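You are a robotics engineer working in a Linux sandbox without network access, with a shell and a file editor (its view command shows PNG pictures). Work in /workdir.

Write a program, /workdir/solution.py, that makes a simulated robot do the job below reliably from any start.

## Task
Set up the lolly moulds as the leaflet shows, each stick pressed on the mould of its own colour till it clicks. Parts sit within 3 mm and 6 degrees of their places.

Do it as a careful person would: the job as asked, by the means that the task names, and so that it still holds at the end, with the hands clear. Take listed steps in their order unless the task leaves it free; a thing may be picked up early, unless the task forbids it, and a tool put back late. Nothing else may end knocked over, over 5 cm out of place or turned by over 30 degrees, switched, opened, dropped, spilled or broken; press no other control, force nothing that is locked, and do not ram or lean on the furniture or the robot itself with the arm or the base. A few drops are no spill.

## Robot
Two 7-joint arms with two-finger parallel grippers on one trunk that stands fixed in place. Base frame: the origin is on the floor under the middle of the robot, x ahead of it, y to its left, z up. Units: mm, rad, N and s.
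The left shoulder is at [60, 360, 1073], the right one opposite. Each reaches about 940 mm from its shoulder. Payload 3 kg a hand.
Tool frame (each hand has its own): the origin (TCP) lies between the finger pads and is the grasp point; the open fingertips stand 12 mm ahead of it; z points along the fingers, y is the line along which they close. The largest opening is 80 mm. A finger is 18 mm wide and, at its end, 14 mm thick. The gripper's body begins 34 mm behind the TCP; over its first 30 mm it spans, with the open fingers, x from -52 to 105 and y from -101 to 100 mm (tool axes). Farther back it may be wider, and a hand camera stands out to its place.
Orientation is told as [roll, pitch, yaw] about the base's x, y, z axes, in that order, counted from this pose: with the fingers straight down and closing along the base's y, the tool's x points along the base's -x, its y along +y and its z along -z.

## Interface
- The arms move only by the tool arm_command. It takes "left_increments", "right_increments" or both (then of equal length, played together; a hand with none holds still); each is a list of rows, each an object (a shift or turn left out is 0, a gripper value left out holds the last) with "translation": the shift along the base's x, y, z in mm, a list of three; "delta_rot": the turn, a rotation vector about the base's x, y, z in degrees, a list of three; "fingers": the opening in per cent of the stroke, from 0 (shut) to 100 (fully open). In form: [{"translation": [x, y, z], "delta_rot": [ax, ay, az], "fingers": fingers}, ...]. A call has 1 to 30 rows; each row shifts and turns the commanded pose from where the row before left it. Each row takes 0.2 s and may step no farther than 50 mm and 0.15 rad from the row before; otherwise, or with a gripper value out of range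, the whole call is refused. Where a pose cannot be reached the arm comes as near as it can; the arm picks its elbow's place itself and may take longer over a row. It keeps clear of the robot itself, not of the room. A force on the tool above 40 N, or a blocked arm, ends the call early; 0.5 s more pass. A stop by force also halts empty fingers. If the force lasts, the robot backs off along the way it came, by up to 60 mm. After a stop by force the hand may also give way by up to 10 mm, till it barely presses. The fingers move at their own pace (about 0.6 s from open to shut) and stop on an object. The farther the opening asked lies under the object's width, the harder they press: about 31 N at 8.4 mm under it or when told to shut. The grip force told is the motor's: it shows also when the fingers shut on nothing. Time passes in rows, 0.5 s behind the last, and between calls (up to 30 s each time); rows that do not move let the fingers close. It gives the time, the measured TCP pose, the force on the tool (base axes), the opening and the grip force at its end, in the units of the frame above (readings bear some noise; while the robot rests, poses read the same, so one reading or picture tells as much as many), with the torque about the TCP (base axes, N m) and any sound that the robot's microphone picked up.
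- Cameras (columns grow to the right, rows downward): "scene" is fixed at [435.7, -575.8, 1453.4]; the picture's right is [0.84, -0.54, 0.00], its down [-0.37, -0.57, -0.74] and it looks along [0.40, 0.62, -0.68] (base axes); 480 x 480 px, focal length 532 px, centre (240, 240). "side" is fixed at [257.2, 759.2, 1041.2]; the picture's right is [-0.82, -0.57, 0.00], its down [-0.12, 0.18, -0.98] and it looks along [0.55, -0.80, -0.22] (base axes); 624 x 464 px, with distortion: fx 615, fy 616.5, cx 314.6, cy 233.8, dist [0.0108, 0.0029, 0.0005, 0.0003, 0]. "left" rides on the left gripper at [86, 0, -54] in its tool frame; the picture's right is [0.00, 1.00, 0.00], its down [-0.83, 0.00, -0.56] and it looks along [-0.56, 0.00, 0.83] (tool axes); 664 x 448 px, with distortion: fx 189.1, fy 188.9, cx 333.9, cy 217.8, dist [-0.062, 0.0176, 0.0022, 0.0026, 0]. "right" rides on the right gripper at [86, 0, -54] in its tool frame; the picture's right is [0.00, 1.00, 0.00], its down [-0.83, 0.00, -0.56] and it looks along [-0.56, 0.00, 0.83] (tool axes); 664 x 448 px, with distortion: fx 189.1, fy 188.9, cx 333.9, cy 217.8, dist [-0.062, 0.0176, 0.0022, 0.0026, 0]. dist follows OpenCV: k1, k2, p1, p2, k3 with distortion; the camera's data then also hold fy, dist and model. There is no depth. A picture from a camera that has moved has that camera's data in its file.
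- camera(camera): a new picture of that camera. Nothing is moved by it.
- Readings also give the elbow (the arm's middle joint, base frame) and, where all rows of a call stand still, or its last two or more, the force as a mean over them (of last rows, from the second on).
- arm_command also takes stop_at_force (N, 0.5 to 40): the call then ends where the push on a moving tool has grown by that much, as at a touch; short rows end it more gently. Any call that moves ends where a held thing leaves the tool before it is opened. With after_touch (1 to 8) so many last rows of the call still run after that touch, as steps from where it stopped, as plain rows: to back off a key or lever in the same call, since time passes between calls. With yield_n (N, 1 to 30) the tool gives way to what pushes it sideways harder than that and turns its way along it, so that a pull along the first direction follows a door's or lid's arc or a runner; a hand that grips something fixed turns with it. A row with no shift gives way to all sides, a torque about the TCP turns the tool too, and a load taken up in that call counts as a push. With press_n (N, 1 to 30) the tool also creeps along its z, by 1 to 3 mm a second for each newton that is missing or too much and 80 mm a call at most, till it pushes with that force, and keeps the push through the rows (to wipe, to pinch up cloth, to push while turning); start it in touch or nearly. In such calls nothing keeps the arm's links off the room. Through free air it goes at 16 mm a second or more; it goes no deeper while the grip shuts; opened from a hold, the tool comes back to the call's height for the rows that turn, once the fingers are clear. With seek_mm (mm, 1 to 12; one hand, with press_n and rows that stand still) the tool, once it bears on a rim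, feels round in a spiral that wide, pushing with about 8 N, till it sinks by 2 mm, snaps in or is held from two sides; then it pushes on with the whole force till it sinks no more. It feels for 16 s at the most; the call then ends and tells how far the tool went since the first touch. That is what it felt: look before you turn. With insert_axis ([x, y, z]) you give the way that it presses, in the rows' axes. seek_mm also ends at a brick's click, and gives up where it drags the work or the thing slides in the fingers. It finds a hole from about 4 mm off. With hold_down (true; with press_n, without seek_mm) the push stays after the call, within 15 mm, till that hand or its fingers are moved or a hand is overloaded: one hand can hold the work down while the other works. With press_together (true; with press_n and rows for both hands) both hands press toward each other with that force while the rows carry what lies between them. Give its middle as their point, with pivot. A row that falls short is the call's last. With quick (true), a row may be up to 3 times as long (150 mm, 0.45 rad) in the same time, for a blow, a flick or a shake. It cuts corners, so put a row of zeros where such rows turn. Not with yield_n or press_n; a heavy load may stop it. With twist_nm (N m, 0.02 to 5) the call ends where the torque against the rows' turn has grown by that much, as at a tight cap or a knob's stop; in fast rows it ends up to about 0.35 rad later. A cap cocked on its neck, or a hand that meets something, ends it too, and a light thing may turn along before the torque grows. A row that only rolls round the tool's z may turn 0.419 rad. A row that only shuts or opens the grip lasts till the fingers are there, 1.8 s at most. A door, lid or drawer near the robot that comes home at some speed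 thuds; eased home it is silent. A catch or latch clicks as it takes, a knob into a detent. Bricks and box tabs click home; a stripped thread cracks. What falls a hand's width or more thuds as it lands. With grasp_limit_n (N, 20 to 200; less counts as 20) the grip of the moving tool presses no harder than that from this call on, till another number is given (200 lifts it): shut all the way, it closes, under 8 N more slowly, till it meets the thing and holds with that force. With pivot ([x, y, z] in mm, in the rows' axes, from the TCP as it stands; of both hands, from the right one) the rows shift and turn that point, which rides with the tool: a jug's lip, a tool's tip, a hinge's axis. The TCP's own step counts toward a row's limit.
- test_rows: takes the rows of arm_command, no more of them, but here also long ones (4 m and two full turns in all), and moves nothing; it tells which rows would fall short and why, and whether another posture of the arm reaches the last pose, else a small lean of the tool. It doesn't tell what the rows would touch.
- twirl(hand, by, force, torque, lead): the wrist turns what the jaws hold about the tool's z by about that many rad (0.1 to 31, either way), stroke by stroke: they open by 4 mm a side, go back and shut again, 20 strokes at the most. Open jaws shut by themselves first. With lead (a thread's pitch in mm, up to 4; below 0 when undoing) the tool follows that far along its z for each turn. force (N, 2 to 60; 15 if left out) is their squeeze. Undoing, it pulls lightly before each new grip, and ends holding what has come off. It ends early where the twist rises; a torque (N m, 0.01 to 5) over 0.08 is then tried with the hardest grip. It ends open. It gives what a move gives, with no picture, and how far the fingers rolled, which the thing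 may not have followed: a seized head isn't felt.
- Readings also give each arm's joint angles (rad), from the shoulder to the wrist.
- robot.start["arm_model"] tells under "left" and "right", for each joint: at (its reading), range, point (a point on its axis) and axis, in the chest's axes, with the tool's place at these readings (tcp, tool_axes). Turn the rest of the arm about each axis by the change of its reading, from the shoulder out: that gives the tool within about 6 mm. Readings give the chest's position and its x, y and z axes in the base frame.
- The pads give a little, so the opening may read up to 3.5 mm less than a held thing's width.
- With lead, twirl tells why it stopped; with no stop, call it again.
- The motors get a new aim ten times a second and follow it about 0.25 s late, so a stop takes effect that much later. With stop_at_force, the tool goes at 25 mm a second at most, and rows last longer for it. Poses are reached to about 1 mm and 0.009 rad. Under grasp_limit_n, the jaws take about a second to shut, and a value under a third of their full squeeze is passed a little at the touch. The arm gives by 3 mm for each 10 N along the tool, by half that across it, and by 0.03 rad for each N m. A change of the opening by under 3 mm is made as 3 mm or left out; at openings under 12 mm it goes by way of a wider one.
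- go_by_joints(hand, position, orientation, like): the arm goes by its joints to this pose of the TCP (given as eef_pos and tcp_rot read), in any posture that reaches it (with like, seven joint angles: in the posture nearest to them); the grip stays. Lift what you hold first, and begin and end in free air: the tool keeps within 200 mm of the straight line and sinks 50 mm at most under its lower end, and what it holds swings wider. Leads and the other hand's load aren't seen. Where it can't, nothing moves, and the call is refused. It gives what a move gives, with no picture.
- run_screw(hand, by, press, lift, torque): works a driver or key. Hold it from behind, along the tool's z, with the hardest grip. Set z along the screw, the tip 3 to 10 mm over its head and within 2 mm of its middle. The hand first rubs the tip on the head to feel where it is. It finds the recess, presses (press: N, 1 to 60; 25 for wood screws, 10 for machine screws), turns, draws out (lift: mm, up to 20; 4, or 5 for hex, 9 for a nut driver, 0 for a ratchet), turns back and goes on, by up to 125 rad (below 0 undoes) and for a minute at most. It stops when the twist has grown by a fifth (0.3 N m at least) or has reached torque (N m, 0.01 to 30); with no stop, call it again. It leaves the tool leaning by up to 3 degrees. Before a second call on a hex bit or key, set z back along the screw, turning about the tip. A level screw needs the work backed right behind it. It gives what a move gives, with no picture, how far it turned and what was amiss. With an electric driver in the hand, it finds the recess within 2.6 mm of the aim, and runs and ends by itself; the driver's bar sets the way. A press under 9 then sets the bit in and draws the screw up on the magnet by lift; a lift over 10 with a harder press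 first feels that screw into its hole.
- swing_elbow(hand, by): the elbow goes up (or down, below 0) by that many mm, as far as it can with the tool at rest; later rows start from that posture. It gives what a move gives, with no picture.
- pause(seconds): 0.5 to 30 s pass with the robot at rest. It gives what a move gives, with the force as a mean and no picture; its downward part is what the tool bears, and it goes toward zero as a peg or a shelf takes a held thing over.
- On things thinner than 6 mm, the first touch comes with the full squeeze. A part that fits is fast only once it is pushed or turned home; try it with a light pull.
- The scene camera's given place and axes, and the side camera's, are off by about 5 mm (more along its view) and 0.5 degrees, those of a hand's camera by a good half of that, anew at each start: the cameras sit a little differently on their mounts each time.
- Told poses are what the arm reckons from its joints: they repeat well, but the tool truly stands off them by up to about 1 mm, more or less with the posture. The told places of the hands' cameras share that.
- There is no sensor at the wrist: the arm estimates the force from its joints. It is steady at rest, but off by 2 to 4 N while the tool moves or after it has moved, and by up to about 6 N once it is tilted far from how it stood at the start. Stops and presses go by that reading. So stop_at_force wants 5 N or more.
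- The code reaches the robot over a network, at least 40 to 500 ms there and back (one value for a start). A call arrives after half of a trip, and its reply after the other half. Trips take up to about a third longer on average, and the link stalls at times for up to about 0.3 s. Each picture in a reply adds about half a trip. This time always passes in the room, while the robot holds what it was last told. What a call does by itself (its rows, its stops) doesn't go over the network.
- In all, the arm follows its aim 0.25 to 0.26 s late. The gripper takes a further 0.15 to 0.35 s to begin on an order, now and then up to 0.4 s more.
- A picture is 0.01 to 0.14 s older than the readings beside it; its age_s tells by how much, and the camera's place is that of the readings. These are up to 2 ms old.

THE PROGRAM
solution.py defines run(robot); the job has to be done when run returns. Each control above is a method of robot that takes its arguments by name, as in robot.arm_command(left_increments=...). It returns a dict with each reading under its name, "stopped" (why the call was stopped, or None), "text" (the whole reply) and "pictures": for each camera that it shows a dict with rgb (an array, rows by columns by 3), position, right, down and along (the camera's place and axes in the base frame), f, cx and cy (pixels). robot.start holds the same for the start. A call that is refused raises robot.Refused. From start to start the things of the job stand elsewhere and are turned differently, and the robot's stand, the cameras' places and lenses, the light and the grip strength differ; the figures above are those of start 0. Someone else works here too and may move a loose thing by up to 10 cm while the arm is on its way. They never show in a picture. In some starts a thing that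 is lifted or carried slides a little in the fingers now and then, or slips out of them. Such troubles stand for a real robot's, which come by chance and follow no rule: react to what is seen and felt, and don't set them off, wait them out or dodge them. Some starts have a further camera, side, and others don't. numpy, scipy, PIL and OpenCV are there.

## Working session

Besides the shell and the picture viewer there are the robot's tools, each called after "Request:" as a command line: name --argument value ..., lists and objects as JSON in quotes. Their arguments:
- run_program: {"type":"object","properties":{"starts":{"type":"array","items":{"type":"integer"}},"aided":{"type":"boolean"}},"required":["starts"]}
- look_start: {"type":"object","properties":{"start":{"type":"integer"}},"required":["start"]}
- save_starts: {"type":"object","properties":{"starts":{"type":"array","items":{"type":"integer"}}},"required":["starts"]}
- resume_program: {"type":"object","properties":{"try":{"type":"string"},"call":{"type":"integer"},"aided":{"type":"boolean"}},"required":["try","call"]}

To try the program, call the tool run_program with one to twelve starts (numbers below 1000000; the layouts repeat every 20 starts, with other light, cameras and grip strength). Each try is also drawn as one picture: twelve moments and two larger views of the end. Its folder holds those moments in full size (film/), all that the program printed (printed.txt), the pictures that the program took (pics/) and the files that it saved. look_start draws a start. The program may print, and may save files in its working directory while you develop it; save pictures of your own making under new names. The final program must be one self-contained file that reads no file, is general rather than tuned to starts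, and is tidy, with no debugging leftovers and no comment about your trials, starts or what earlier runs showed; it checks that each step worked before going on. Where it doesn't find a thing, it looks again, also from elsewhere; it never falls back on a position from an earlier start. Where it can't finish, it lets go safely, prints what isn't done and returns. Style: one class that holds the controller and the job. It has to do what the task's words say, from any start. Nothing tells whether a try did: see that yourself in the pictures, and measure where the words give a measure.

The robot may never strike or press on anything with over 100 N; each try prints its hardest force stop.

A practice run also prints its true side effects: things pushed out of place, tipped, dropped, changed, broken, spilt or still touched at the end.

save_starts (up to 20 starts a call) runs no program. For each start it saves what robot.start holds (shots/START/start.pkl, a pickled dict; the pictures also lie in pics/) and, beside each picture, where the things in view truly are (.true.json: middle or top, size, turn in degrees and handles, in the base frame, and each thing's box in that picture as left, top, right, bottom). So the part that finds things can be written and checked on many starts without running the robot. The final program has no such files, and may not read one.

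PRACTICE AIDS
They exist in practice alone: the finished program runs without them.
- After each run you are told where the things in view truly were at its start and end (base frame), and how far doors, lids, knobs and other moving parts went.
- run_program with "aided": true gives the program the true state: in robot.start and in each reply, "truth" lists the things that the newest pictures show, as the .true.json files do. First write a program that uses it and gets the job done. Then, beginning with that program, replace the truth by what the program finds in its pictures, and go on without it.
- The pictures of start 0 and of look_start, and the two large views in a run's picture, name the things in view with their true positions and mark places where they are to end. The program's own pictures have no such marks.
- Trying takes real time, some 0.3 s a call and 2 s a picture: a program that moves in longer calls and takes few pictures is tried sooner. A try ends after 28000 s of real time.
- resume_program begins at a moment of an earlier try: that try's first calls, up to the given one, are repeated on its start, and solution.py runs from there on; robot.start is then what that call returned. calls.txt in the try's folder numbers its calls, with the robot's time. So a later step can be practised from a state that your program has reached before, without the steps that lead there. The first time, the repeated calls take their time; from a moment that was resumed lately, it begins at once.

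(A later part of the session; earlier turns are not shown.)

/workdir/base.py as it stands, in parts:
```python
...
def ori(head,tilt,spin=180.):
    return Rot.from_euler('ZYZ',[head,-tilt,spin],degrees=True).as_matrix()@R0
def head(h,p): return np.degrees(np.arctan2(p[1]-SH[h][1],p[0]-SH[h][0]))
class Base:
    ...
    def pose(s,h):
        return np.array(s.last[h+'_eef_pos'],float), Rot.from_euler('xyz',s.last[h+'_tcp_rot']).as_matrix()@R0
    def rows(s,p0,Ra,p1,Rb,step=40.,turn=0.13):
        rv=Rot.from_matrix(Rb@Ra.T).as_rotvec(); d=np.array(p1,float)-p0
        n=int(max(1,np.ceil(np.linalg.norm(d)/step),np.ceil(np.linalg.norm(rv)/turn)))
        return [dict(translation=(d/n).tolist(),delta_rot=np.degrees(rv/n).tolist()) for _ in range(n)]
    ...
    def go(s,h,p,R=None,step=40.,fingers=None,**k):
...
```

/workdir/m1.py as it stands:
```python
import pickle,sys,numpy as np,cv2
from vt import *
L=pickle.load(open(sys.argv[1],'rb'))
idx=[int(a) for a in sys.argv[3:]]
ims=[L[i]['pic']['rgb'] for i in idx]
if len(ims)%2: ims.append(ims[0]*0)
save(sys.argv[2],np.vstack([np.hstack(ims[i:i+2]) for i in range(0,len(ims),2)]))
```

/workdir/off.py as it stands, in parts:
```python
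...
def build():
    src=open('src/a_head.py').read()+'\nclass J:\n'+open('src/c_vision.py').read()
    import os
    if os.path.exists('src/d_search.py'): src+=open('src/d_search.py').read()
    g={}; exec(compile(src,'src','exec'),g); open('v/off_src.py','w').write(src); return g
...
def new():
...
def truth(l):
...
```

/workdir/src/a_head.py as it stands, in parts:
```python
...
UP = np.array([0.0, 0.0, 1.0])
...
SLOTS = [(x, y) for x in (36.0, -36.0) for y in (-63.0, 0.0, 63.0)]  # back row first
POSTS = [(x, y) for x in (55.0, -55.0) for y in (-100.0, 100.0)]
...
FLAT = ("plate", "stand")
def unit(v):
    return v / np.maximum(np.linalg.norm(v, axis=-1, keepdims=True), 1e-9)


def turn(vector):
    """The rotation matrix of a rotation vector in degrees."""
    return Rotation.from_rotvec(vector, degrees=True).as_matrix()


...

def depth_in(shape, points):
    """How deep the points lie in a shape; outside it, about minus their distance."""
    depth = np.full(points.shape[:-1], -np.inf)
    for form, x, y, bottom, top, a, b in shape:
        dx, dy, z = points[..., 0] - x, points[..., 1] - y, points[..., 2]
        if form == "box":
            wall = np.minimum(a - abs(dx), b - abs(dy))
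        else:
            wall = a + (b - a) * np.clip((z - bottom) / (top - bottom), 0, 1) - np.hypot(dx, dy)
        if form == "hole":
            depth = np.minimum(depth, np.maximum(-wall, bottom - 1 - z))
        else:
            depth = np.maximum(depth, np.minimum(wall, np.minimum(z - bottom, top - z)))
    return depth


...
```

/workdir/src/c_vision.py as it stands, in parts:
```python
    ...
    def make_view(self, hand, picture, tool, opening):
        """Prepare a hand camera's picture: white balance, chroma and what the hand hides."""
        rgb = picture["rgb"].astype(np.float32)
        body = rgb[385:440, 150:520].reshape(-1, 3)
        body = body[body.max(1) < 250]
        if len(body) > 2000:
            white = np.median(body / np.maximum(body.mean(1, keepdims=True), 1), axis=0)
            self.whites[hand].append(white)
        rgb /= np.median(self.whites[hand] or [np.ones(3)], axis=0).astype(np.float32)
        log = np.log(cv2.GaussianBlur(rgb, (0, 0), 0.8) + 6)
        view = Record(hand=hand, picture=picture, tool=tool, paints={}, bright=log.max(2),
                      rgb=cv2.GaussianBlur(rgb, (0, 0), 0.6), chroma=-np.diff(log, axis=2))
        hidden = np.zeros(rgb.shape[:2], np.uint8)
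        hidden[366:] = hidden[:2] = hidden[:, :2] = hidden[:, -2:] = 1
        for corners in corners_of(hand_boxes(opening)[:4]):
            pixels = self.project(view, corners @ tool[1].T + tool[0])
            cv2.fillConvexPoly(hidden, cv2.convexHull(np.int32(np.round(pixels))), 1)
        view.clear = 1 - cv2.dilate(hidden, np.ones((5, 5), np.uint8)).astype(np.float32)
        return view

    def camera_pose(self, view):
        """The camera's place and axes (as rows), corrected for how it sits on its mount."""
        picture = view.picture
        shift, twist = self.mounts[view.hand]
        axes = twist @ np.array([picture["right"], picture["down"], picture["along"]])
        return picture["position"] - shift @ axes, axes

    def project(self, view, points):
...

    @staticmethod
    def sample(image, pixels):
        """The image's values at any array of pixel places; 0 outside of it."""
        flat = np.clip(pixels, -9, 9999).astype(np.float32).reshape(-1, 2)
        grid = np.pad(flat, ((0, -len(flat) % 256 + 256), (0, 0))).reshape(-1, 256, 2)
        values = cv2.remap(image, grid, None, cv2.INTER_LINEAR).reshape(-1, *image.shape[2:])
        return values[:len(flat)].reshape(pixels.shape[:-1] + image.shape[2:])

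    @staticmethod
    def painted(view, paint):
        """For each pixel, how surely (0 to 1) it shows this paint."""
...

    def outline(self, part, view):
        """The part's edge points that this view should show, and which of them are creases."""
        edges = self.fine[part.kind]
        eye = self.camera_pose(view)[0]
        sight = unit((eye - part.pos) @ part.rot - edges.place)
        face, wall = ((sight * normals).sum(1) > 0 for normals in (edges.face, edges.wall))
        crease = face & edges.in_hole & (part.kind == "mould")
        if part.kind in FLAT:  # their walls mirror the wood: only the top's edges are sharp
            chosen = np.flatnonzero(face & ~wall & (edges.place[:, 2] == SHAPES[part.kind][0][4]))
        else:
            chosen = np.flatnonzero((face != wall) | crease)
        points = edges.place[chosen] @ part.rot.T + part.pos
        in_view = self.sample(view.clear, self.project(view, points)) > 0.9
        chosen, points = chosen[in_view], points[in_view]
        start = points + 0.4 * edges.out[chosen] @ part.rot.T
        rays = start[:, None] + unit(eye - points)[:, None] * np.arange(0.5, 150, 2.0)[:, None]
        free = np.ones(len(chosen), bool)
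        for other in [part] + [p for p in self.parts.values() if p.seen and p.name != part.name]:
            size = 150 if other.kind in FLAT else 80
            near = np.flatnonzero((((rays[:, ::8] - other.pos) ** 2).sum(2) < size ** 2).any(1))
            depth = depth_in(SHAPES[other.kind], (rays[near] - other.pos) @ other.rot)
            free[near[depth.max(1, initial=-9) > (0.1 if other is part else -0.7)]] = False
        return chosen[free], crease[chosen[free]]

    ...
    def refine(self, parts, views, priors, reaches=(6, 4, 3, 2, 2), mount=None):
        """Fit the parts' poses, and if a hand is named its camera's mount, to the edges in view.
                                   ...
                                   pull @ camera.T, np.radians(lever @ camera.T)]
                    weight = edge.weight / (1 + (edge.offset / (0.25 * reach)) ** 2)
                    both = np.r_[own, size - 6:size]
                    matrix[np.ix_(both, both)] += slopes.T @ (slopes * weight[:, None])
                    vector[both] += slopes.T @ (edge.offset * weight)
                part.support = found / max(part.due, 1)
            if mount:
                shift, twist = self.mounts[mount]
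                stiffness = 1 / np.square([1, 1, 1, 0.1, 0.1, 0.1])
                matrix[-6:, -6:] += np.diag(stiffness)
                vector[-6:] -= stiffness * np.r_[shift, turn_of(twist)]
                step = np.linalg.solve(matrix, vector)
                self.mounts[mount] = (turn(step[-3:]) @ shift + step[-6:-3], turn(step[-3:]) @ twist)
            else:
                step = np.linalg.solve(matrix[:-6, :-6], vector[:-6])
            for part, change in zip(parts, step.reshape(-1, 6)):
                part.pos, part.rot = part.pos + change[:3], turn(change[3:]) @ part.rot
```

```bash
cd /workdir && python - <<'E'
s=open('src/a_head.py').read()
a=s.index('POSTS = '); b=s.index('FLAT = ')
s=s[:a]+'''POSTS = [(x, y) for x in (54.0, -54.0) for y in (-100.0, 100.0)]
SHAPES = {
    "mould": [("cone", 0, 0, 0, 66, 13.6, 19.1), ("hole", 0, 0, 4, 66, 10.3, 15.5)],
    "stick": [("cone", 0, 0, 0, 4, 21.4, 21.4), ("cone", 0, 0, 4, 32, 8.8, 8.8),
              ("cone", 0, 0, -5, 0, 14.5, 14.5), ("cone", 0, 0, -42, -5, 3.2, 3.2)],
    "plate": [("box", 0, 0, 0, 5, 67, 112), ("box", 0, 0, 5, 28, 7, 25)]
    + [("hole", x, y, 0, 5, 16.7, 16.7) for x, y in SLOTS]
    + [("hole", x, y, 0, 5, 4.8, 4.8) for x, y in POSTS],
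    "stand": [("box", 0, 0, 0, 7.5, 66.1, 111.2)]
    + [("cone", x, y, 7.5, 36, 7, 7) for x, y in POSTS]
    + [("cone", x, y, 36, 50, 3.5, 3.5) for x, y in POSTS],
}
MIDDLE = {"mould": 36.0, "stick": 8.0, "plate": 5.0, "stand": 7.5}  # on the shape's axis
'''+s[b:]
open('src/a_head.py','w').write(s)
s=open('src/c_vision.py').read()
a=s.index('        sight = unit((eye'); b=s.index('        points = edges.place[chosen] @')
s=s[:a]+'''        sight = (eye - part.pos) @ part.rot - edges.place
        face, wall = ((sight * normals).sum(1) > 0 for normals in (edges.face, edges.wall))
        crease = face & edges.in_hole & (part.kind == "mould")
        chosen = np.flatnonzero(self.usable(part.kind, edges, part.rot, face, wall) | crease)
'''+s[b:]
s=s.replace('''    def outline(self''','''    @staticmethod
    def usable(kind, edges, rot, face, wall):
        """Which edge points lie on the silhouette, given which of their faces are in sight."""
        if kind in FLAT:  # the walls mirror the wood, so only the top's edges are sharp
            return face & ~wall & (edges.place[:, 2] == MIDDLE[kind])
        sunk = (rot[..., 2, 2, None] > 0.85) & (edges.place[:, 2] < 0)  # a standing stick's stem
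        return (face != wall) & ~sunk & ~edges.in_hole

    def outline(self''')
s=s.replace("stiffness = 1 / np.square([1, 1, 1, 0.1, 0.1, 0.1])","stiffness = 1 / np.square([1.0, 1.0, 2.0, 0.1, 0.1, 0.1])")
open('src/c_vision.py','w').write(s)
E
cat > src/d_search.py <<'E'
    # ------------------------------------------------------------------ searching

    def likely_places(self, part, views, low, high):
        """Spots in a block of the room where all the views show the part's paint."""
        axes = [np.arange(a, b + 1, step, dtype=np.float32)
                for a, b, step in zip(low, high, (4, 4, 10))]
        grid = np.stack(np.meshgrid(*axes, indexing="ij"), axis=-1)
        votes = voters = 0
        for view in views:
            if view.block != (*low, *high):
                view.block, view.pixels = (*low, *high), self.project(view, grid)
            votes += self.sample(self.painted(view, part.paint) * view.clear, view.pixels)
            voters += self.sample(view.clear, view.pixels)
        agreed = votes / np.maximum(voters, max(0.5 * len(views), 1))
        yaws = np.arange(-90, 90, 10) if part.kind in FLAT else np.zeros(1)
        maps = []
        for yaw in yaws:
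            if part.kind in FLAT:
                patch = np.stack(np.mgrid[-144:145:4, -144:145:4, 2:3], axis=-1)[:, :, 0]
                depth = depth_in(SHAPES[part.kind], patch @ turn(UP * yaw))
                inside, around = depth > 0, (depth <= 0) & (depth > -18)
                kernel = np.float32(inside / inside.sum() - around / around.sum())
                maps.append(cv2.filter2D(agreed, -1, kernel, borderType=cv2.BORDER_CONSTANT))
            else:
                maps.append(ndimage.gaussian_filter(agreed, (2, 2, 0.8)))
        maps = np.reshape(maps, (len(yaws), *agreed.shape))
        best, places = maps.max(0), []
        while len(places) < 5 and best.max() > 0.15:
            at = np.unravel_index(best.argmax(), best.shape)
            places.append((grid[at].astype(float), yaws[maps[(slice(None), *at)].argmax()]))
            best[np.linalg.norm((grid - grid[at]) * [1, 1, 0.5], axis=-1) < 40] = 0
        return places

    def rate(self, part, views, middles, rots):
        """For many poses at once: how much of the outline has paint inside and none outside."""
        edges = self.coarse[part.kind]
        origins = middles - rots[:, :, 2] * MIDDLE[part.kind]
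        probes = np.stack([edges.place - 3.5 * edges.out, edges.place + 5 * edges.out])
        probes = (probes[:, None] @ rots.transpose(0, 2, 1) + origins[:, None]).astype(np.float32)
        score = 0
        for view in views:
            eye = ((self.camera_pose(view)[0] - origins)[:, None] @ rots)[:, 0]
            face, wall = (eye @ n.T > (edges.place * n).sum(1) for n in (edges.face, edges.wall))
            usable = self.usable(part.kind, edges, rots, face, wall & (part.kind not in FLAT))
            soft = cv2.GaussianBlur(self.painted(view, part.paint), (0, 0), 1.2)
            inner, outer = self.sample(np.dstack([soft, view.clear]), self.project(view, probes))
            merit = (1.5 * inner[..., 0] - outer[..., 0] - 0.5) * inner[..., 1] * outer[..., 1]
            score += (merit * usable) @ edges.length
        return score

    def climb(self, part, views, middle, rot, spreads):
        """A random search round a pose that narrows step by step."""
        middles, rots = middle[None], rot[None]
        for count, scale in ((700, 1), (300, 0.4), (200, 0.25), (200, 0.15), (150, 0.08)):
            parents = self.rng.integers(len(middles), size=count)
            noise = self.rng.normal(size=(count, 6)) * np.minimum(
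                scale * np.array(spreads), np.inf if scale == 1 else 60 * scale)
            middles = np.r_[middles, middles[parents] + noise[:, :3]]
            rots = np.r_[rots, turn(noise[:, 3:]) @ rots[parents]]
            scores = self.rate(part, views, middles, rots)
            best = np.argsort(-scores)[:12]
            middles, rots = middles[best], rots[best]
        return scores.max(), middles[0] - rots[0][:, 2] * MIDDLE[part.kind], rots[0]

    def search(self, part, views, low, high, upright):
        """Look for a part anywhere in a block of the room; if it is found, its pose is kept."""
        flat, level = part.kind in FLAT, low[2] == high[2]
        lean = 0 if upright else 15 if flat else 80
        drift = 0 if level else 12
        spreads = (8, 8, drift, lean, lean, 5 if flat else lean)
        trials = [self.climb(part, views, place, turn(UP * yaw), spreads)
                  for place, yaw in self.likely_places(part, views, low, high)]
        twins = [p for p in self.parts.values() if p.seen and p is not part
                 and (p.paint == part.paint or (p.kind, part.kind) == ("plate", "stand"))]
        found = []
        for score, pos, rot in sorted(trials, key=lambda trial: -trial[0])[:3]:
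            trial = Record(**{**vars(part), "pos": pos, "rot": rot})
            lean = 0.02 if upright else 10
            spreads = (9, 9, 0.5 if level else 9, lean, lean, 10)
            self.refine([trial], views, [(pos, rot, np.eye(3), spreads)], (8, 6, 4, 3, 3, 2, 2))
            apart = all(np.linalg.norm(middle_of(trial) - middle_of(p)) > 22 for p in twins)
            if apart and score > 0 and self.confirmed(trial):
                found.append(trial)
        if found:
            vars(part).update(vars(max(found, key=lambda t: t.support ** 2 * t.due)), seen=True)
        return bool(found)

    @staticmethod
    def confirmed(part):
        return part.due >= 16 and part.support > 0.55

E
python - <<'E'
s=open('/workdir/src/a_head.py').read()
s=s.replace('''def depth_in(''','''def middle_of(part):
    return part.pos + part.rot[:, 2] * MIDDLE[part.kind]


def depth_in(''',1)
open('/workdir/src/a_head.py','w').write(s)
s=open('/workdir/src/c_vision.py').read()
s=s.replace("paints={}, bright=log.max(2),\n                      rgb=cv2.GaussianBlur(rgb, (0, 0), 0.6), chroma=-np.diff(log, axis=2))","paints={}, block=None,\n                      rgb=cv2.GaussianBlur(rgb, (0, 0), 0.6), bright=log.max(2),\n                      chroma=-np.diff(log, axis=2))")
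open('/workdir/src/c_vision.py','w').write(s)
E
cat > t3.py <<'E'
from off import *
import sys
for s in range(1,13):
    L=pickle.load(open(f'runs/007_start{s}/log.pkl','rb'))
    j=new(); V=[view(j,L[i]) for i in (0,1,5,6)]; T={}
    for i in range(7): T.update(truth(L[i]))
    t0=time.time(); out=[]
    for q in j.parts.values():
        ok=j.search(q,V,(520,-560,660),(1000,560,860),True)
        d=q.pos-T[q.name][0]
        if not ok or np.linalg.norm(d)>10 or q.support<.65: out.append((q.name,ok,d.round().tolist(),round(q.support,2),q.due))
    print(s,round(time.time()-t0,1),out)
E
python t3.py; python m1.py runs/007_start3/log.pkl v/a.png 4 9;  python m1.py runs/007_start7/log.pkl v/b.png 4 9; python -c "
import cv2,numpy as np
cv2.imwrite('v/a.png',np.vstack([cv2.imread('v/a.png'),cv2.imread('v/b.png')]))"
```

```text
1 9.6 [('orange mould', True, [2.0, 1.0, 2.0], np.float64(0.61), np.int64(335)), ('red stick', False, [-796.0, 247.0, -780.0], 0, 0), ('orange stick', True, [2.0, 3.0, 10.0], np.float64(0.65), np.int64(212)), ('yellow stick', False, [-714.0, 319.0, -780.0], 0, 0), ('green stick', True, [-3.0, 3.0, -4.0], np.float64(0.56), np.int64(133)), ('blue stick', True, [2.0, 4.0, 12.0], np.float64(0.66), np.int64(224)), ('purple stick', True, [2.0, 4.0, 11.0], np.float64(0.83), np.int64(110))]
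2 9.4 [('stand', True, [-1.0, 3.0, 1.0], np.float64(0.56), np.int64(374)), ('red mould', False, [-867.0, -363.0, -730.0], 0, 0), ('orange mould', True, [-3.0, -1.0, 2.0], np.float64(0.62), np.int64(324)), ('blue mould', False, [-867.0, -293.0, -730.0], 0, 0), ('purple mould', True, [2.0, 4.0, 1.0], np.float64(0.63), np.int64(365)), ('yellow stick', True, [-2.0, -0.0, -1.0], np.float64(0.6), np.int64(82))]
3 8.7 []
4 8.5 [('orange mould', True, [2.0, 4.0, 4.0], np.float64(0.64), np.int64(332)), ('yellow mould', True, [3.0, 3.0, -10.0], np.float64(0.69), np.int64(363)), ('red stick', True, [5.0, -5.0, -1.0], np.float64(0.59), np.int64(179))]
5 8.7 [('red mould', True, [3.0, 4.0, 7.0], np.float64(0.6), np.int64(235)), ('orange mould', True, [3.0, 3.0, 7.0], np.float64(0.63), np.int64(326)), ('red stick', True, [3.0, 4.0, 9.0], np.float64(0.6), np.int64(176)), ('orange stick', True, [3.0, 0.0, 6.0], np.float64(0.64), np.int64(206)), ('yellow stick', True, [2.0, 2.0, 9.0], np.float64(0.59), np.int64(82))]
6 9.0 [('red mould', False, [-867.0, -363.0, -730.0], 0, 0), ('orange mould', True, [0.0, 1.0, -1.0], np.float64(0.58), np.int64(335)), ('green mould', True, [-1.0, 1.0, -1.0], np.float64(0.63), np.int64(226)), ('blue mould', True, [0.0, 1.0, -2.0], np.float64(0.59), np.int64(270)), ('purple mould', True, [-4.0, 1.0, 0.0], np.float64(0.64), np.int64(371)), ('red stick', False, [-796.0, 247.0, -780.0], 0, 0), ('orange stick', True, [4.0, 1.0, 3.0], np.float64(0.63), np.int64(202)), ('yellow stick', False, [-714.0, 319.0, -780.0], 0, 0), ('purple stick', True, [5.0, 11.0, 10.0], np.float64(0.64), np.int64(127))]
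7 8.7 []
8 9.1 [('red mould', False, [-867.0, -363.0, -730.0], 0, 0), ('blue mould', True, [-1.0, 0.0, 2.0], np.float64(0.65), np.int64(261)), ('yellow stick', False, [-714.0, 319.0, -780.0], 0, 0)]
9 9.4 [('red mould', True, [6.0, 7.0, -9.0], np.float64(0.66), np.int64(243)), ('orange mould', True, [4.0, 5.0, -7.0], np.float64(0.64), np.int64(336)), ('green mould', True, [4.0, 6.0, -8.0], np.float64(0.71), np.int64(225)), ('blue mould', True, [5.0, 5.0, -8.0], np.float64(0.66), np.int64(281)), ('yellow stick', False, [-714.0, 319.0, -780.0], 0, 0)]
10 8.7 [('red mould', True, [-0.0, -1.0, -3.0], np.float64(0.64), np.int64(245))]
11 8.8 []
12 9.2 [('red mould', True, [-2.0, -2.0, 4.0], np.float64(0.61), np.int64(238)), ('red stick', True, [1.0, -7.0, -2.0], np.float64(0.64), np.int64(177)), ('yellow stick', True, [-1.0, -2.0, 2.0], np.float64(0.59), np.int64(82))]
```

View /workdir/v/a.png

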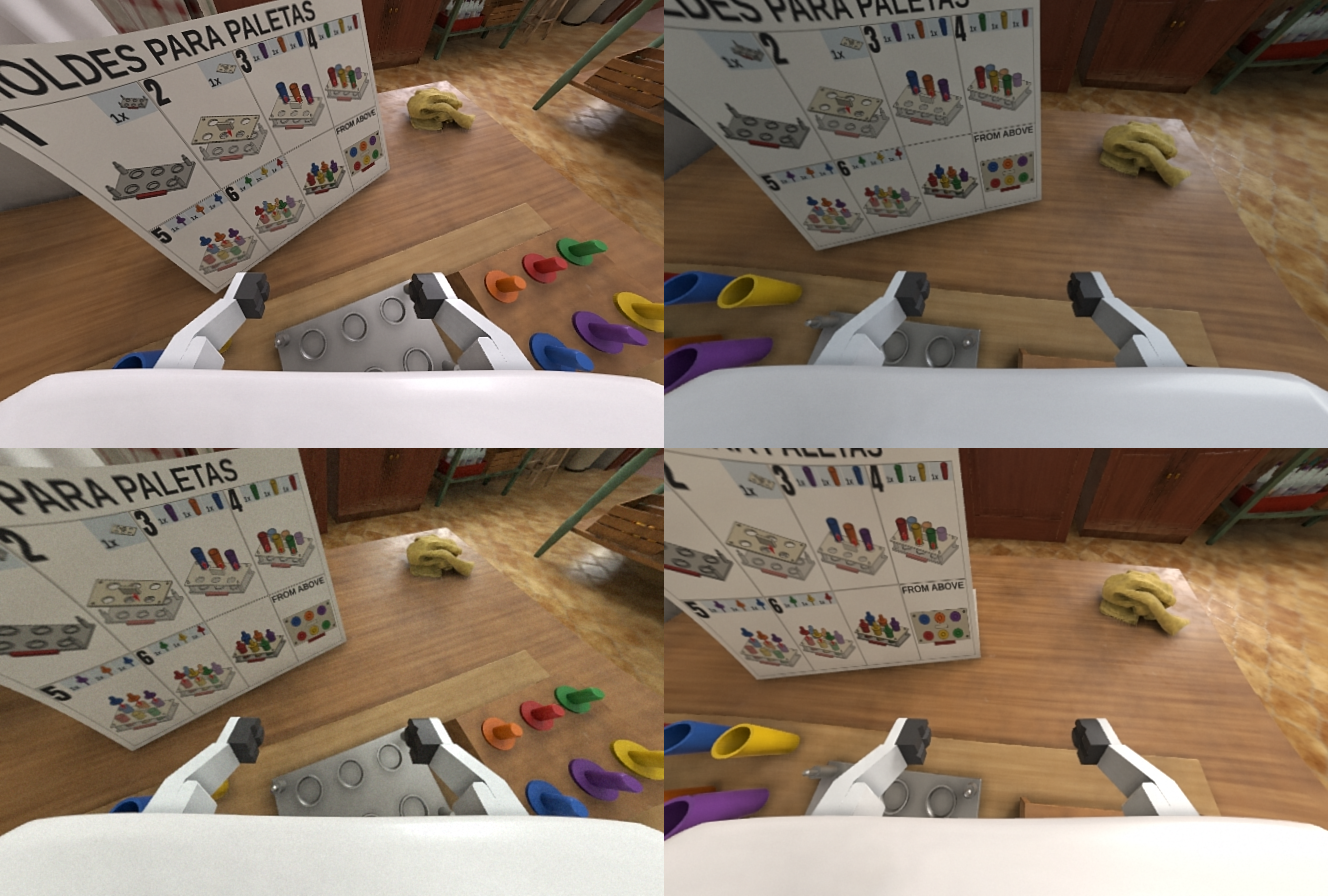

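```bash
cd /workdir; grep -h PRESS runs/007_start{1,3,5,6,7,9,10,11,12}/printed.txt | awk 'NR%3==0' | cut -c1-110; grep -h -B3 -A1 "EVENT lost" runs/007_start*/printed.txt | cut -c1-230; grep -h "TEXT" runs/007_start*/printed.txt | sed 's/[0-9.-]\+/N/g' | sort | uniq -c | sort -rn | cut -c1-260 | head -8
python - <<'E'
import json,glob,pickle
S=set()
for f in glob.glob('shots/*/pics/*.true.json')+glob.glob('shots/*/*.true.json'):
    d=json.load(open(f)); d=d if isinstance(d,list) else d.get('things',d)
    for t in d:
        if 'leaf' in t['name'] or 'sheet' in t['name']: S.add((tuple(t.get('centre',t.get('middle'))),t.get('yaw'),tuple(t['size'])))
print(sorted(S))
s=pickle.load(open('shots/0/start.pkl','rb')); print([j['range'] for j in s['arm_model']['left']['joints']] if 'joints' in s['arm_model']['left'] else s['arm_model']['left'])
E
cat base.py > solution.py; cat >> solution.py <<'E'
def run(robot):
    b=Base(robot)
    import io,contextlib
    with contextlib.redirect_stdout(io.StringIO()):
        for h,sg in (('left',1),('right',-1)):
            p=b.aim[h][0]
            b.go(h,[p[0],sg*300,1050]); b.go(h,[520,sg*300,1050],ori(0,0,-sg*90)); b.go(h,[520,sg*300,1050],ori(0,0,-sg*178))
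    def test(h,p,R):
        p0,Ra=b.pose(h); return robot.test_rows(**{h+'_increments':b.rows(p0,Ra,p,R,100,0.3)})
    r=test('right',[750,-100,850],ori(20,22)); print({k:v for k,v in r.items() if k!='pictures'})
    r=test('right',[750,0,840],ori(20,85)); print({k:v for k,v in r.items() if k!='pictures'})
    r=test('right',[750,-100,850],ori(-70,22)); print(r['text'][:400])
    print([ (k,v) for k,v in b.last.items() if 'allow' in k or 'joint ang' in k])
    f=open('tr.txt','w')
    for p in ([749,-30,845],[821,33,845],[821,96,845],[714,-247,825],[796,-247,825],[660,-30,750],[800,-110,750],[930,-100,740],[660,-30,790]):
        for dh in (0,-25,25):
            for t in (0,40,50,60,70,80):
                r=test('right',p,ori(head('right',p)+dh,t)); print(p,dh,t,r['text'][:150].replace('\n',' '),file=f)
E
```

```text
PRESS snap [1.0, 0.6, 8.3] [-0.7 -1.1  1. ]
PRESS snap [-1.1, -3.4, 10.3] [2.2 1.6 1. ]
PRESS snap [-1.6, 1.6, 15.9] [-0.5 -1.6  0.7]
PRESS snap [0.2, 1.3, 7.8] [1.6 1.6 0. ]
PRESS snap [-1.4, 0.6, 12.5] [-0.8 -1.  -0.5]
PRESS snap [1.7, -0.4, 6.1] [0.8 1.1 0.1]
PRESS snap [1.0, 0.5, 6.5] [-0.5 -0.7  1.5]
PRESS snap [-0.4, -1.4, 8.7] [1.7 1.2 0. ]
PRESS snap [0.7, 1.8, 6.9] [-1.  -0.3  1.2]
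PRESS None [2.6, -1.2, 23.3] [7.6 9.8 4.4]
PRESS snap [-0.2, 1.7, 14.0] [-1.  -0.8 -0.2]
PRESS snap [-0.6, -0.9, 8.5] [ 1.3  0.1 -0.2]
PRESS snap [-3.2, 1.5, 8.9] [-1.  -1.2  0.4]
PRESS snap [0.0, -0.2, 7.5] [1.3 1.  0.6]
PRESS snap [0.7, 1.5, 7.2] [-0.2 -0.8  0.3]
PRESS snap [-2.4, -1.4, 8.4] [0.6 0.3 0.6]
PRESS snap [-1.1, 1.1, 7.0] [-2.3 -0.2  0.1]
PRESS None [0.2, -0.4, 2.7] [ 7.1  4.1 -2. ]
r go [749.  33. 878.] err [ 1.1 -0.6 -0.1] [ 0.    0.   -0.06] F [1.1, 0.5, -1.1] q4 1.447 t 277.4 w 0.0 25.3
   pic 68 over yellow lolly stick [801.0, -112.0, 753.0] 139.0 115 [710.0, 796.0]
EVENT slid over yellow lolly stick [  50.9 -144.4 -100.9] {'name': 'yellow lolly stick', 'centre': [801.0, -112.0, 753.0], 'size': [43.0, 43.0, 75.0], 'yaw': 139.0, 'tilt': 115, 'foot_top_z': [710.0, 796.0]} w 0.0 t 277.4
EVENT lost yellow lolly stick
r go [729.  33. 908.] err [ 0.7 -0.4 -0.6] [ 0.04 -0.23  0.04] F [0.7, 1.0, 0.6] q4 1.555 t 278.7 w 79.4 0.0
--
l go [785.   33.  815.5] err [-0.8 -1.1 -0.9] [-0.   -0.12 -0.03] F [0.0, -0.7, -0.7] q4 1.361 t 66.0 w 0.0 19.4
   pic 13 over holed lolly plate [685.0, 36.0, 773.0] -90.0 27 [730.0, 816.0]
EVENT slid over holed lolly plate [-99.2   4.1 -35.1] {'name': 'holed lolly plate', 'centre': [685.0, 36.0, 773.0], 'size': [224.0, 134.0, 28.0], 'yaw': -90.0, 'tilt': 27, 'foot_top_z': [730.0, 816.0]} w 0.0 t 66.0
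EVENT lost holed lolly plate
l go [765.   33.  845.5] err [-0.7 -1.5 -0.9] [ 0.11 -0.17  0.01] F [0.1, -0.1, -0.2] q4 1.492 t 67.9 w 79.8 0.0
--
l go [780. 313. 882.] err [-0.7 -0.5 -2. ] [-0.15  0.13 -0.02] F [0.9, 0.5, -0.4] q4 1.791 t 130.1 w 0.0 27.4
   pic 29 held blue lolly mould [813.0, 318.0, 763.0] -52.0 0 [730.0, 796.0]
EVENT slid held blue lolly mould [ 33.7   5.5 -93. ] {'name': 'blue lolly mould', 'centre': [813.0, 318.0, 763.0], 'size': [38.0, 38.0, 66.0], 'yaw': -52.0, 'tilt': 0, 'foot_top_z': [730.0, 796.0]} w 0.0 t 130.1
EVENT lost blue lolly mould
l go [760. 313. 912.] err [-0.6 -0.1 -1.4] [-0.1   0.13 -0.01] F [0.9, 0.3, 0.7] q4 1.883 t 131.8 w 79.6 0.1
--
l go [797. 364. 882.] err [-0.4 -0.1 -1.2] [-0.    0.12 -0.11] F [0.6, -0.6, -0.9] q4 1.719 t 142.9 w 0.0 30.8
   pic 35 held green lolly mould [718.0, 610.0, 737.0] -13.0 85 [711.0, 762.0]
EVENT slid held green lolly mould [ -78.6  246.1 -119.8] {'name': 'green lolly mould', 'centre': [718.0, 610.0, 737.0], 'size': [38.0, 38.0, 66.0], 'yaw': -13.0, 'tilt': 85, 'foot_top_z': [711.0, 762.0]} w 0.0 t 142.9
EVENT lost green lolly mould
l go [777. 364. 912.] err [-0.4  0.  -0.4] [ 0.16  0.12 -0.05] F [0.4, 0.4, -0.8] q4 1.815 t 144.7 w 79.6 0.1
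--
l go [926. 359. 861.] err [-2.4 -0.5 30.5] [-0.16  0.12 -0.2 ] F [1.2, -0.3, -0.6] q4 0.78 t 177.3 w 0.0 28.6
   pic 46 held red lolly mould [926.0, 359.0, 742.0] -101.0 95 [715.0, 769.0]
EVENT slid held red lolly mould [   2.4    0.5 -125.5] {'name': 'red lolly mould', 'centre': [926.0, 359.0, 742.0], 'size': [38.0, 38.0, 66.0], 'yaw': -101.0, 'tilt': 95, 'foot_top_z': [715.0, 769.0]} w 0.0 t 177.3
EVENT lost red lolly mould
l go [906. 359. 891.] err [-2.2 -0.1 30.7] [-0.05  0.23 -0.22] F [1.0, 0.1, 0.2] q4 1.03 t 179.0 w 80.1 0.1
     89    TEXT ['stops so far: N, the hardest at N N']
     70    TEXT ["stopped in row N (left hand): the force on the tool changed by as much as was asked; the commanded pose now lies on the row's line, as far along as the tool go"]
     56    TEXT ['heard: snap']
      5    TEXT ["stopped in row N (left hand): the force on the tool changed by as much as was asked; the commanded pose now lies on the row's line, as far along as the tool got"]
      2    TEXT ['stops so far: N, the hardest at N N', 'stopped in row N (right hand): the force on the tool passed its limit at N N (the readings are from after the stop); the commanded pose is now the measured one']
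      1    TEXT ['stops so far: N, the hardest at N N', 'stopped in row N (right hand): the held thing left the tool; the commanded pose is now the measured one']
      1    TEXT ['stopped in row N (right hand): the held thing left the tool; the commanded pose is now the measured one']
      1    TEXT ['stopped in row N (left hand): the held thing left the tool; the commanded pose is now the measured one']
[]
{'at': [0.09529, -0.4475, 0.11537, 2.59286, 0.05882, 0.99431, 0.16633], 'range': [[-2.86234, 2.86234], [-1.72788, 1.72788], [-2.86234, 2.86234], [0.10472, 3.03687], [-2.86234, 2.86234], [-0.57596, 3.12414], [-3.64774, 2.07694]], 'point': [[60.0, 360.0, 0.0], [60.0, 360.0, 0.0], [-76.1, 373.0, 284.9], [-3.5, 356.5, 320.3], [357.4, 290.8, 180.1], [357.4, 290.8, 180.1], [444.2, 276.2, 73.1]], 'axis': [[0.0, 0.0, -1.0], [0.0951, 0.9955, 0.0], [0.4308, -0.0412, -0.9015], [0.1977, 0.979, 0.0498], [-0.8268, 0.1393, 0.545], [0.1664, 0.9861, 0.0005], [-0.0002, -0.0004, 1.0]], 'slides': [False, False, False, False, False, False, False], 'tcp': [444.3, 276.2, -26.9], 'tool_axes': [[-1.0, 0.0008, -0.0002], [0.0008, 1.0, 0.0004], [0.0002, 0.0004, -1.0]]}
```

Request:
run_program --starts '[0]' --aided true

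```text
start 0: the program ran to its end; ended at 32 s after 171 calls; force stops 0; side effects: none; picture: runs/008_start0/film.png
truly, at the start (base frame, mm): holed lolly plate middle [685.0, 313.0, 744.0], turned -90.0 degrees; red lolly mould middle [867.0, 363.0, 763.0], turned -90.0 degrees; yellow lolly mould middle [867.0, 223.0, 763.0], turned -90.0 degrees; green lolly mould middle [797.0, 363.0, 763.0], turned -90.0 degrees; blue lolly mould middle [867.0, 293.0, 763.0], turned -90.0 degrees; orange lolly mould middle [797.0, 293.0, 763.0], turned -90.0 degrees; purple lolly mould middle [797.0, 223.0, 763.0], turned -90.0 degrees; red lolly stick middle [796.0, -247.0, 775.0], turned -90.0 degrees; yellow lolly stick middle [714.0, -319.0, 775.0], turned -90.0 degrees; green lolly stick middle [796.0, -319.0, 775.0], turned -90.0 degrees; blue lolly stick middle [714.0, -175.0, 775.0], turned -90.0 degrees; orange lolly stick middle [796.0, -175.0, 775.0], turned -90.0 degrees; purple lolly stick middle [714.0, -247.0, 775.0], turned -90.0 degrees
truly, at the end (base frame, mm): holed lolly plate middle [685.0, 313.0, 744.0], turned -90.0 degrees; red lolly mould middle [867.0, 363.0, 763.0], turned -90.0 degrees; yellow lolly mould middle [867.0, 223.0, 763.0], turned -90.0 degrees; green lolly mould middle [797.0, 363.0, 763.0], turned -90.0 degrees; blue lolly mould middle [867.0, 293.0, 763.0], turned -90.0 degrees; orange lolly mould middle [797.0, 293.0, 763.0], turned -90.0 degrees; purple lolly mould middle [797.0, 223.0, 763.0], turned -90.0 degrees; red lolly stick middle [796.0, -247.0, 775.0], turned -90.0 degrees; yellow lolly stick middle [714.0, -319.0, 775.0], turned -90.0 degrees; green lolly stick middle [796.0, -319.0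, 775.0], turned -90.0 degrees; blue lolly stick middle [714.0, -175.0, 775.0], turned -90.0 degrees; orange lolly stick middle [796.0, -175.0, 775.0], turned -90.0 degrees; purple lolly stick middle [714.0, -247.0, 775.0], turned -90.0 degrees
 short: row 6 (row 6: joint 5 at its end (1 is at the shoulder); short by 70.0 mm and 0.244 rad; another posture of the arm reaches the last pose)', 'right hand would fall short': 'row 6 (row 6: joint 5 at its end (1 is at the shoulder); short by 70.0 mm and 0.244 rad; another posture of the arm reaches the last pose)', 'truth': [{'name': 'holed lolly plate', 'centre': [685.0, 313.0, 744.0], 'size': [224.0, 134.0, 28.0], 'yaw': -90.0, 'tilt': 0, 'foot_top_z': [730.0, 758.0]}, {'name': 'red lolly mould', 'centre': [867.0, 363.0, 763.0], 'size': [38.0, 38.0, 66.0], 'yaw': -90.0, 'tilt': 0, 'foot_top_z': [730.0, 796.0]}, {'name': 'yellow lolly mould', 'centre': [867.0, 223.0, 763.0], 'size': [38.0, 38.0, 66.0], 'yaw': -90.0, 'tilt': 0, 'foot_top_z': [730.0, 796.0]}, {'name': 'green lolly mould', 'centre': [797.0, 363.0, 763.0], 'size': [38.0, 38.0, 66.0], 'yaw': -90.0, 'tilt': 0, 'foot_top_z': [730.0, 796.0]}, {'name': 'blue lolly mould', 'centre': [867.0, 293.0, 763.0], 'size': [38.0, 38.0, 66.0], 'yaw': -90.0, 'tilt': 0, 'foot_top_z': [730.0, 796.0]}, {'name': 'orange lolly mould', 'centre': [797.0, 293.0, 763.0], 'size': [38.0, 38.0, 66.0], 'yaw': -90.0, 'tilt': 0, 'foot_top_z': [730.0, 796.0]}, {'name': 'purple lolly mould', 'centre': [797.0, 223.0, 763.0], 'size': [38.0, 38.0, 66.0], 'yaw': -90.0, 'tilt': 0, 'foot_top_z': [730.0, 796.0]}, {'name': 'red lolly stick', 'centre': [796.0, -247.0, 775.0], 'size': [43.0, 43.0, 75.0], 'yaw': -90.0, 'tilt': 0, 'foot_top_z': [738.0, 813.0]}, {'name': 'yellow lolly stick', 'centre': [714.0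, -319.0, 775.0], 'size': [43.0, 43.0, 75.0], 'yaw': -90.0, 'tilt': 0, 'foot_top_z': [738.0, 813.0]}, {'name': 'green lolly stick', 'centre': [796.0, -319.0, 775.0], 'size': [43.0, 43.0, 75.0], 'yaw': -90.0, 'tilt': 0, 'foot_top_z': [738.0, 813.0]}, {'name': 'blue lolly stick', 'centre': [714.0, -175.0, 775.0], 'size': [43.0, 43.0, 75.0], 'yaw': -90.0, 'tilt': 0, 'foot_top_z': [738.0, 813.0]}, {'name': 'orange lolly stick', 'centre': [796.0, -175.0, 775.0], 'size': [43.0, 43.0, 75.0], 'yaw': -90.0, 'tilt': 0, 'foot_top_z': [738.0, 813.0]}, {'name': 'purple lolly stick', 'centre': [714.0, -247.0, 775.0], 'size': [43.0, 43.0, 75.0], 'yaw': -90.0, 'tilt': 0, 'foot_top_z': [738.0, 813.0]}]}
every row is in reach
[('left_joint angles', [0.442, -0.236, -0.3, 2.377, -0.082, 0.993, -2.911]), ('right_joint angles', [0.452, -0.237, -0.312, 2.379, -0.084, 0.988, -2.913]), ("right joints allow a turn about the tool's z of", [5.061, -0.698])]
```

```bash
cd /workdir; head -c 500 runs/008_start0/printed.txt; echo; python - <<'E'
import re,collections
D=collections.OrderedDict()
for l in open('runs/008_start0/tr.txt'):
    m=re.match(r'(\[.*?\]) (\S+) (\S+) (.*)',l); t=m[4]
    s='ok' if 'every row' in t else 'j'+''.join(re.findall(r'joint (\d)',t)[-1:])+':'+''.join(re.findall(r'short by (\d+)',t)[-1:])
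    D.setdefault((m[1],m[2]),[]).append(s)
for k,v in D.items(): print(k,v)
E
grep -v every runs/008_start0/tr.txt | head -3; ls shots/3 shots/3/pics; python -c "
import json,glob
for s in (0,3,7,12): print([ (t['name'],t.get('centre')) for f in glob.glob(f'shots/{s}/pics/*scene*.true.json') for t in json.load(open(f))][:0])"; grep -h -A14 "== green lolly stick" runs/007_start12/printed.txt | cut -c1-170
```

```text
{'stopped': None, 'text': 'every row is in reach', 'every row is in reach': '', 'truth': [{'name': 'holed lolly plate', 'centre': [685.0, 313.0, 744.0], 'size': [224.0, 134.0, 28.0], 'yaw': -90.0, 'tilt': 0, 'foot_top_z': [730.0, 758.0]}, {'name': 'red lolly mould', 'centre': [867.0, 363.0, 763.0], 'size': [38.0, 38.0, 66.0], 'yaw': -90.0, 'tilt': 0, 'foot_top_z': [730.0, 796.0]}, {'name': 'yellow lolly mould', 'centre': [867.0, 223.0, 763.0], 'size': [38.0, 38.0, 66.0], 'yaw': -90.0, 'tilt': 0,
('[749, -30, 845]', '0') ['ok', 'ok', 'ok', 'ok', 'j5:27', 'j5:73']
('[749, -30, 845]', '-25') ['ok', 'ok', 'ok', 'ok', 'ok', 'ok']
('[749, -30, 845]', '25') ['ok', 'ok', 'ok', 'ok', 'ok', 'ok']
('[821, 33, 845]', '0') ['j:58', 'ok', 'ok', 'ok', 'ok', 'j5:72']
('[821, 33, 845]', '-25') ['j:59', 'ok', 'ok', 'ok', 'ok', 'ok']
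('[821, 33, 845]', '25') ['j:58', 'ok', 'ok', 'ok', 'ok', 'j2:22']
('[821, 96, 845]', '0') ['j:4', 'ok', 'ok', 'ok', 'ok', 'j5:67']
('[821, 96, 845]', '-25') ['j:4', 'ok', 'ok', 'ok', 'ok', 'ok']
('[821, 96, 845]', '25') ['j:4', 'ok', 'ok', 'ok', 'j2:15', 'j2:37']
('[714, -247, 825]', '0') ['ok', 'ok', 'ok', 'ok', 'j5:36', 'j5:4']
('[714, -247, 825]', '-25') ['ok', 'ok', 'ok', 'ok', 'ok', 'ok']
('[714, -247, 825]', '25') ['ok', 'ok', 'ok', 'ok', 'ok', 'j2:38']
('[796, -247, 825]', '0') ['ok', 'ok', 'ok', 'ok', 'j5:32', 'j5:69']
('[796, -247, 825]', '-25') ['ok', 'ok', 'ok', 'ok', 'ok', 'ok']
('[796, -247, 825]', '25') ['ok', 'ok', 'ok', 'ok', 'ok', 'j2:38']
('[660, -30, 750]', '0') ['ok', 'ok', 'ok', 'j5:24', 'j5:75', 'j5:27']
('[660, -30, 750]', '-25') ['ok', 'ok', 'ok', 'ok', 'ok', 'ok']
('[660, -30, 750]', '25') ['ok', 'ok', 'ok', 'ok', 'j2:35', 'j2:10']
('[800, -110, 750]', '0') ['ok', 'ok', 'ok', 'ok', 'j2:57', 'j5:14']
('[800, -110, 750]', '-25') ['ok', 'ok', 'ok', 'ok', 'ok', 'ok']
('[800, -110, 750]', '25') ['ok', 'ok', 'ok', 'ok', 'ok', 'j2:9']
('[930, -100, 740]', '0') ['j:35', 'j:29', 'j:25', 'j:29', 'j2:39', 'j2:53']
('[930, -100, 740]', '-25') ['j:35', 'j:35', 'j:28', 'j2:25', 'j2:27', 'j2:25']
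('[930, -100, 740]', '25') ['j:35', 'j7:35', 'j2:33', 'j2:44', 'j2:61', 'j2:81']
('[660, -30, 790]', '0') ['ok', 'ok', 'ok', 'j5:8', 'j5:58', 'j5:15']
('[660, -30, 790]', '-25') ['ok', 'ok', 'ok', 'ok', 'ok', 'ok']
('[660, -30, 790]', '25') ['ok', 'ok', 'ok', 'ok', 'j2:16', 'j2:63']
[749, -30, 845] 0 70 right hand would fall short: row 5 (row 5: joint 5 at its end (1 is at the shoulder); short by 27.0 mm and 0.087 rad; no clear posture reaches the las
[749, -30, 845] 0 80 right hand would fall short: row 5 (row 5: joint 5 at its end (1 is at the shoulder); short by 73.0 mm and 0.244 rad; no clear posture reaches the las
[821, 33, 845] 0 0 right hand would fall short: row 5 (row 5: the arm is stretched; short by 58.0 mm and 0.052 rad; no clear posture reaches the last pose from here)
shots/3:
pics
start.pkl

shots/3/pics:
000_left.json
000_left.png
000_left.true.json
000_right.json
000_right.png
000_right.true.json
000_scene.json
000_scene.png
000_scene.true.json
000_side.json
000_side.png
000_side.true.json
== green lolly stick
r go [ 520. -306. 1050.] err [ 0.3  0.1 -0.4] [-0.11  0.12 -0.02] F [-1.2, -1.2, 2.8] q4 2.63 t 260.5 w 36.3 0.1
r go [ 776. -319.  880.] err [0.2 0.5 0.5] [-0.01  0.11  0.23] F [-1.4, -0.7, 3.3] q4 1.826 t 262.7 w 36.3 0.1
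r go [ 776. -319.  869.] err [ 0.6  0.5 -0.4] [0.11 0.   0.15] F [-2.0, -1.3, 3.0] q4 1.822 t 263.5 w 36.3 0.0
   pic 62 pre green lolly stick [796.0, -319.0, 775.0] -90.0 0 [738.0, 813.0]
r go [ 796. -319.  829.] err [0.8 0.2 0.1] [ 0.   -0.    0.11] F [-0.4, -1.0, 2.8] q4 1.709 t 264.6 w 36.3 0.0
r go [ 796. -319.  799.] err [0.7 0.  0.3] [ 0.   -0.    0.11] F [0.1, -2.1, 4.0] q4 1.684 t 266.4 w 36.3 0.0
   pic 63 at green lolly stick [796.0, -319.0, 775.0] -90.0 0 [738.0, 813.0]
r grip 0 -> 18.1 33.5 F [-0.4, -1.1, 5.2] t 267.6
r go [ 796. -319.  909.] err [ 0.3  1.  -0.2] [0.11 0.   0.15] F [-1.2, -0.7, 2.8] q4 1.742 t 269.4 w 18.1 34.0
   pic 64 held green lolly stick [796.0, -317.0, 884.0] -89.0 0 [847.0, 922.0]
r go [749. -30. 909.] err [ 0.   0.  -0.3] [-0.05  0.1   0.11] F [-0.7, -1.1, 1.9] q4 1.613 t 271.7 w 18.1 33.5
r go [749. -30. 878.] err [ 0.2  0.  -0.7] [0.1  0.04 0.04] F [-0.5, -1.4, 2.3] q4 1.609 t 272.6 w 18.1 34.3
   pic 65 over green lolly stick [749.0, -29.0, 853.0] -67.0 0 [815.0, 891.0]
r go [749. -30. 843.] err [ 0.   0.5 -0.4] [0.1  0.04 0.04] F [-0.5, -0.6, 2.4] q4 1.592 t 274.8 w 18.1 34.4Traceback (most recent call last):
  File "<string>", line 3, in <module>
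    for s in (0,3,7,12): print([ (t['name'],t.get('centre')) for f in glob.glob(f'shots/{s}/pics/*scene*.true.json') for t in json.load(open(f))][:0])
                                  ~^^^^^^^^
TypeError: string indices must be integers, not 'str'
```

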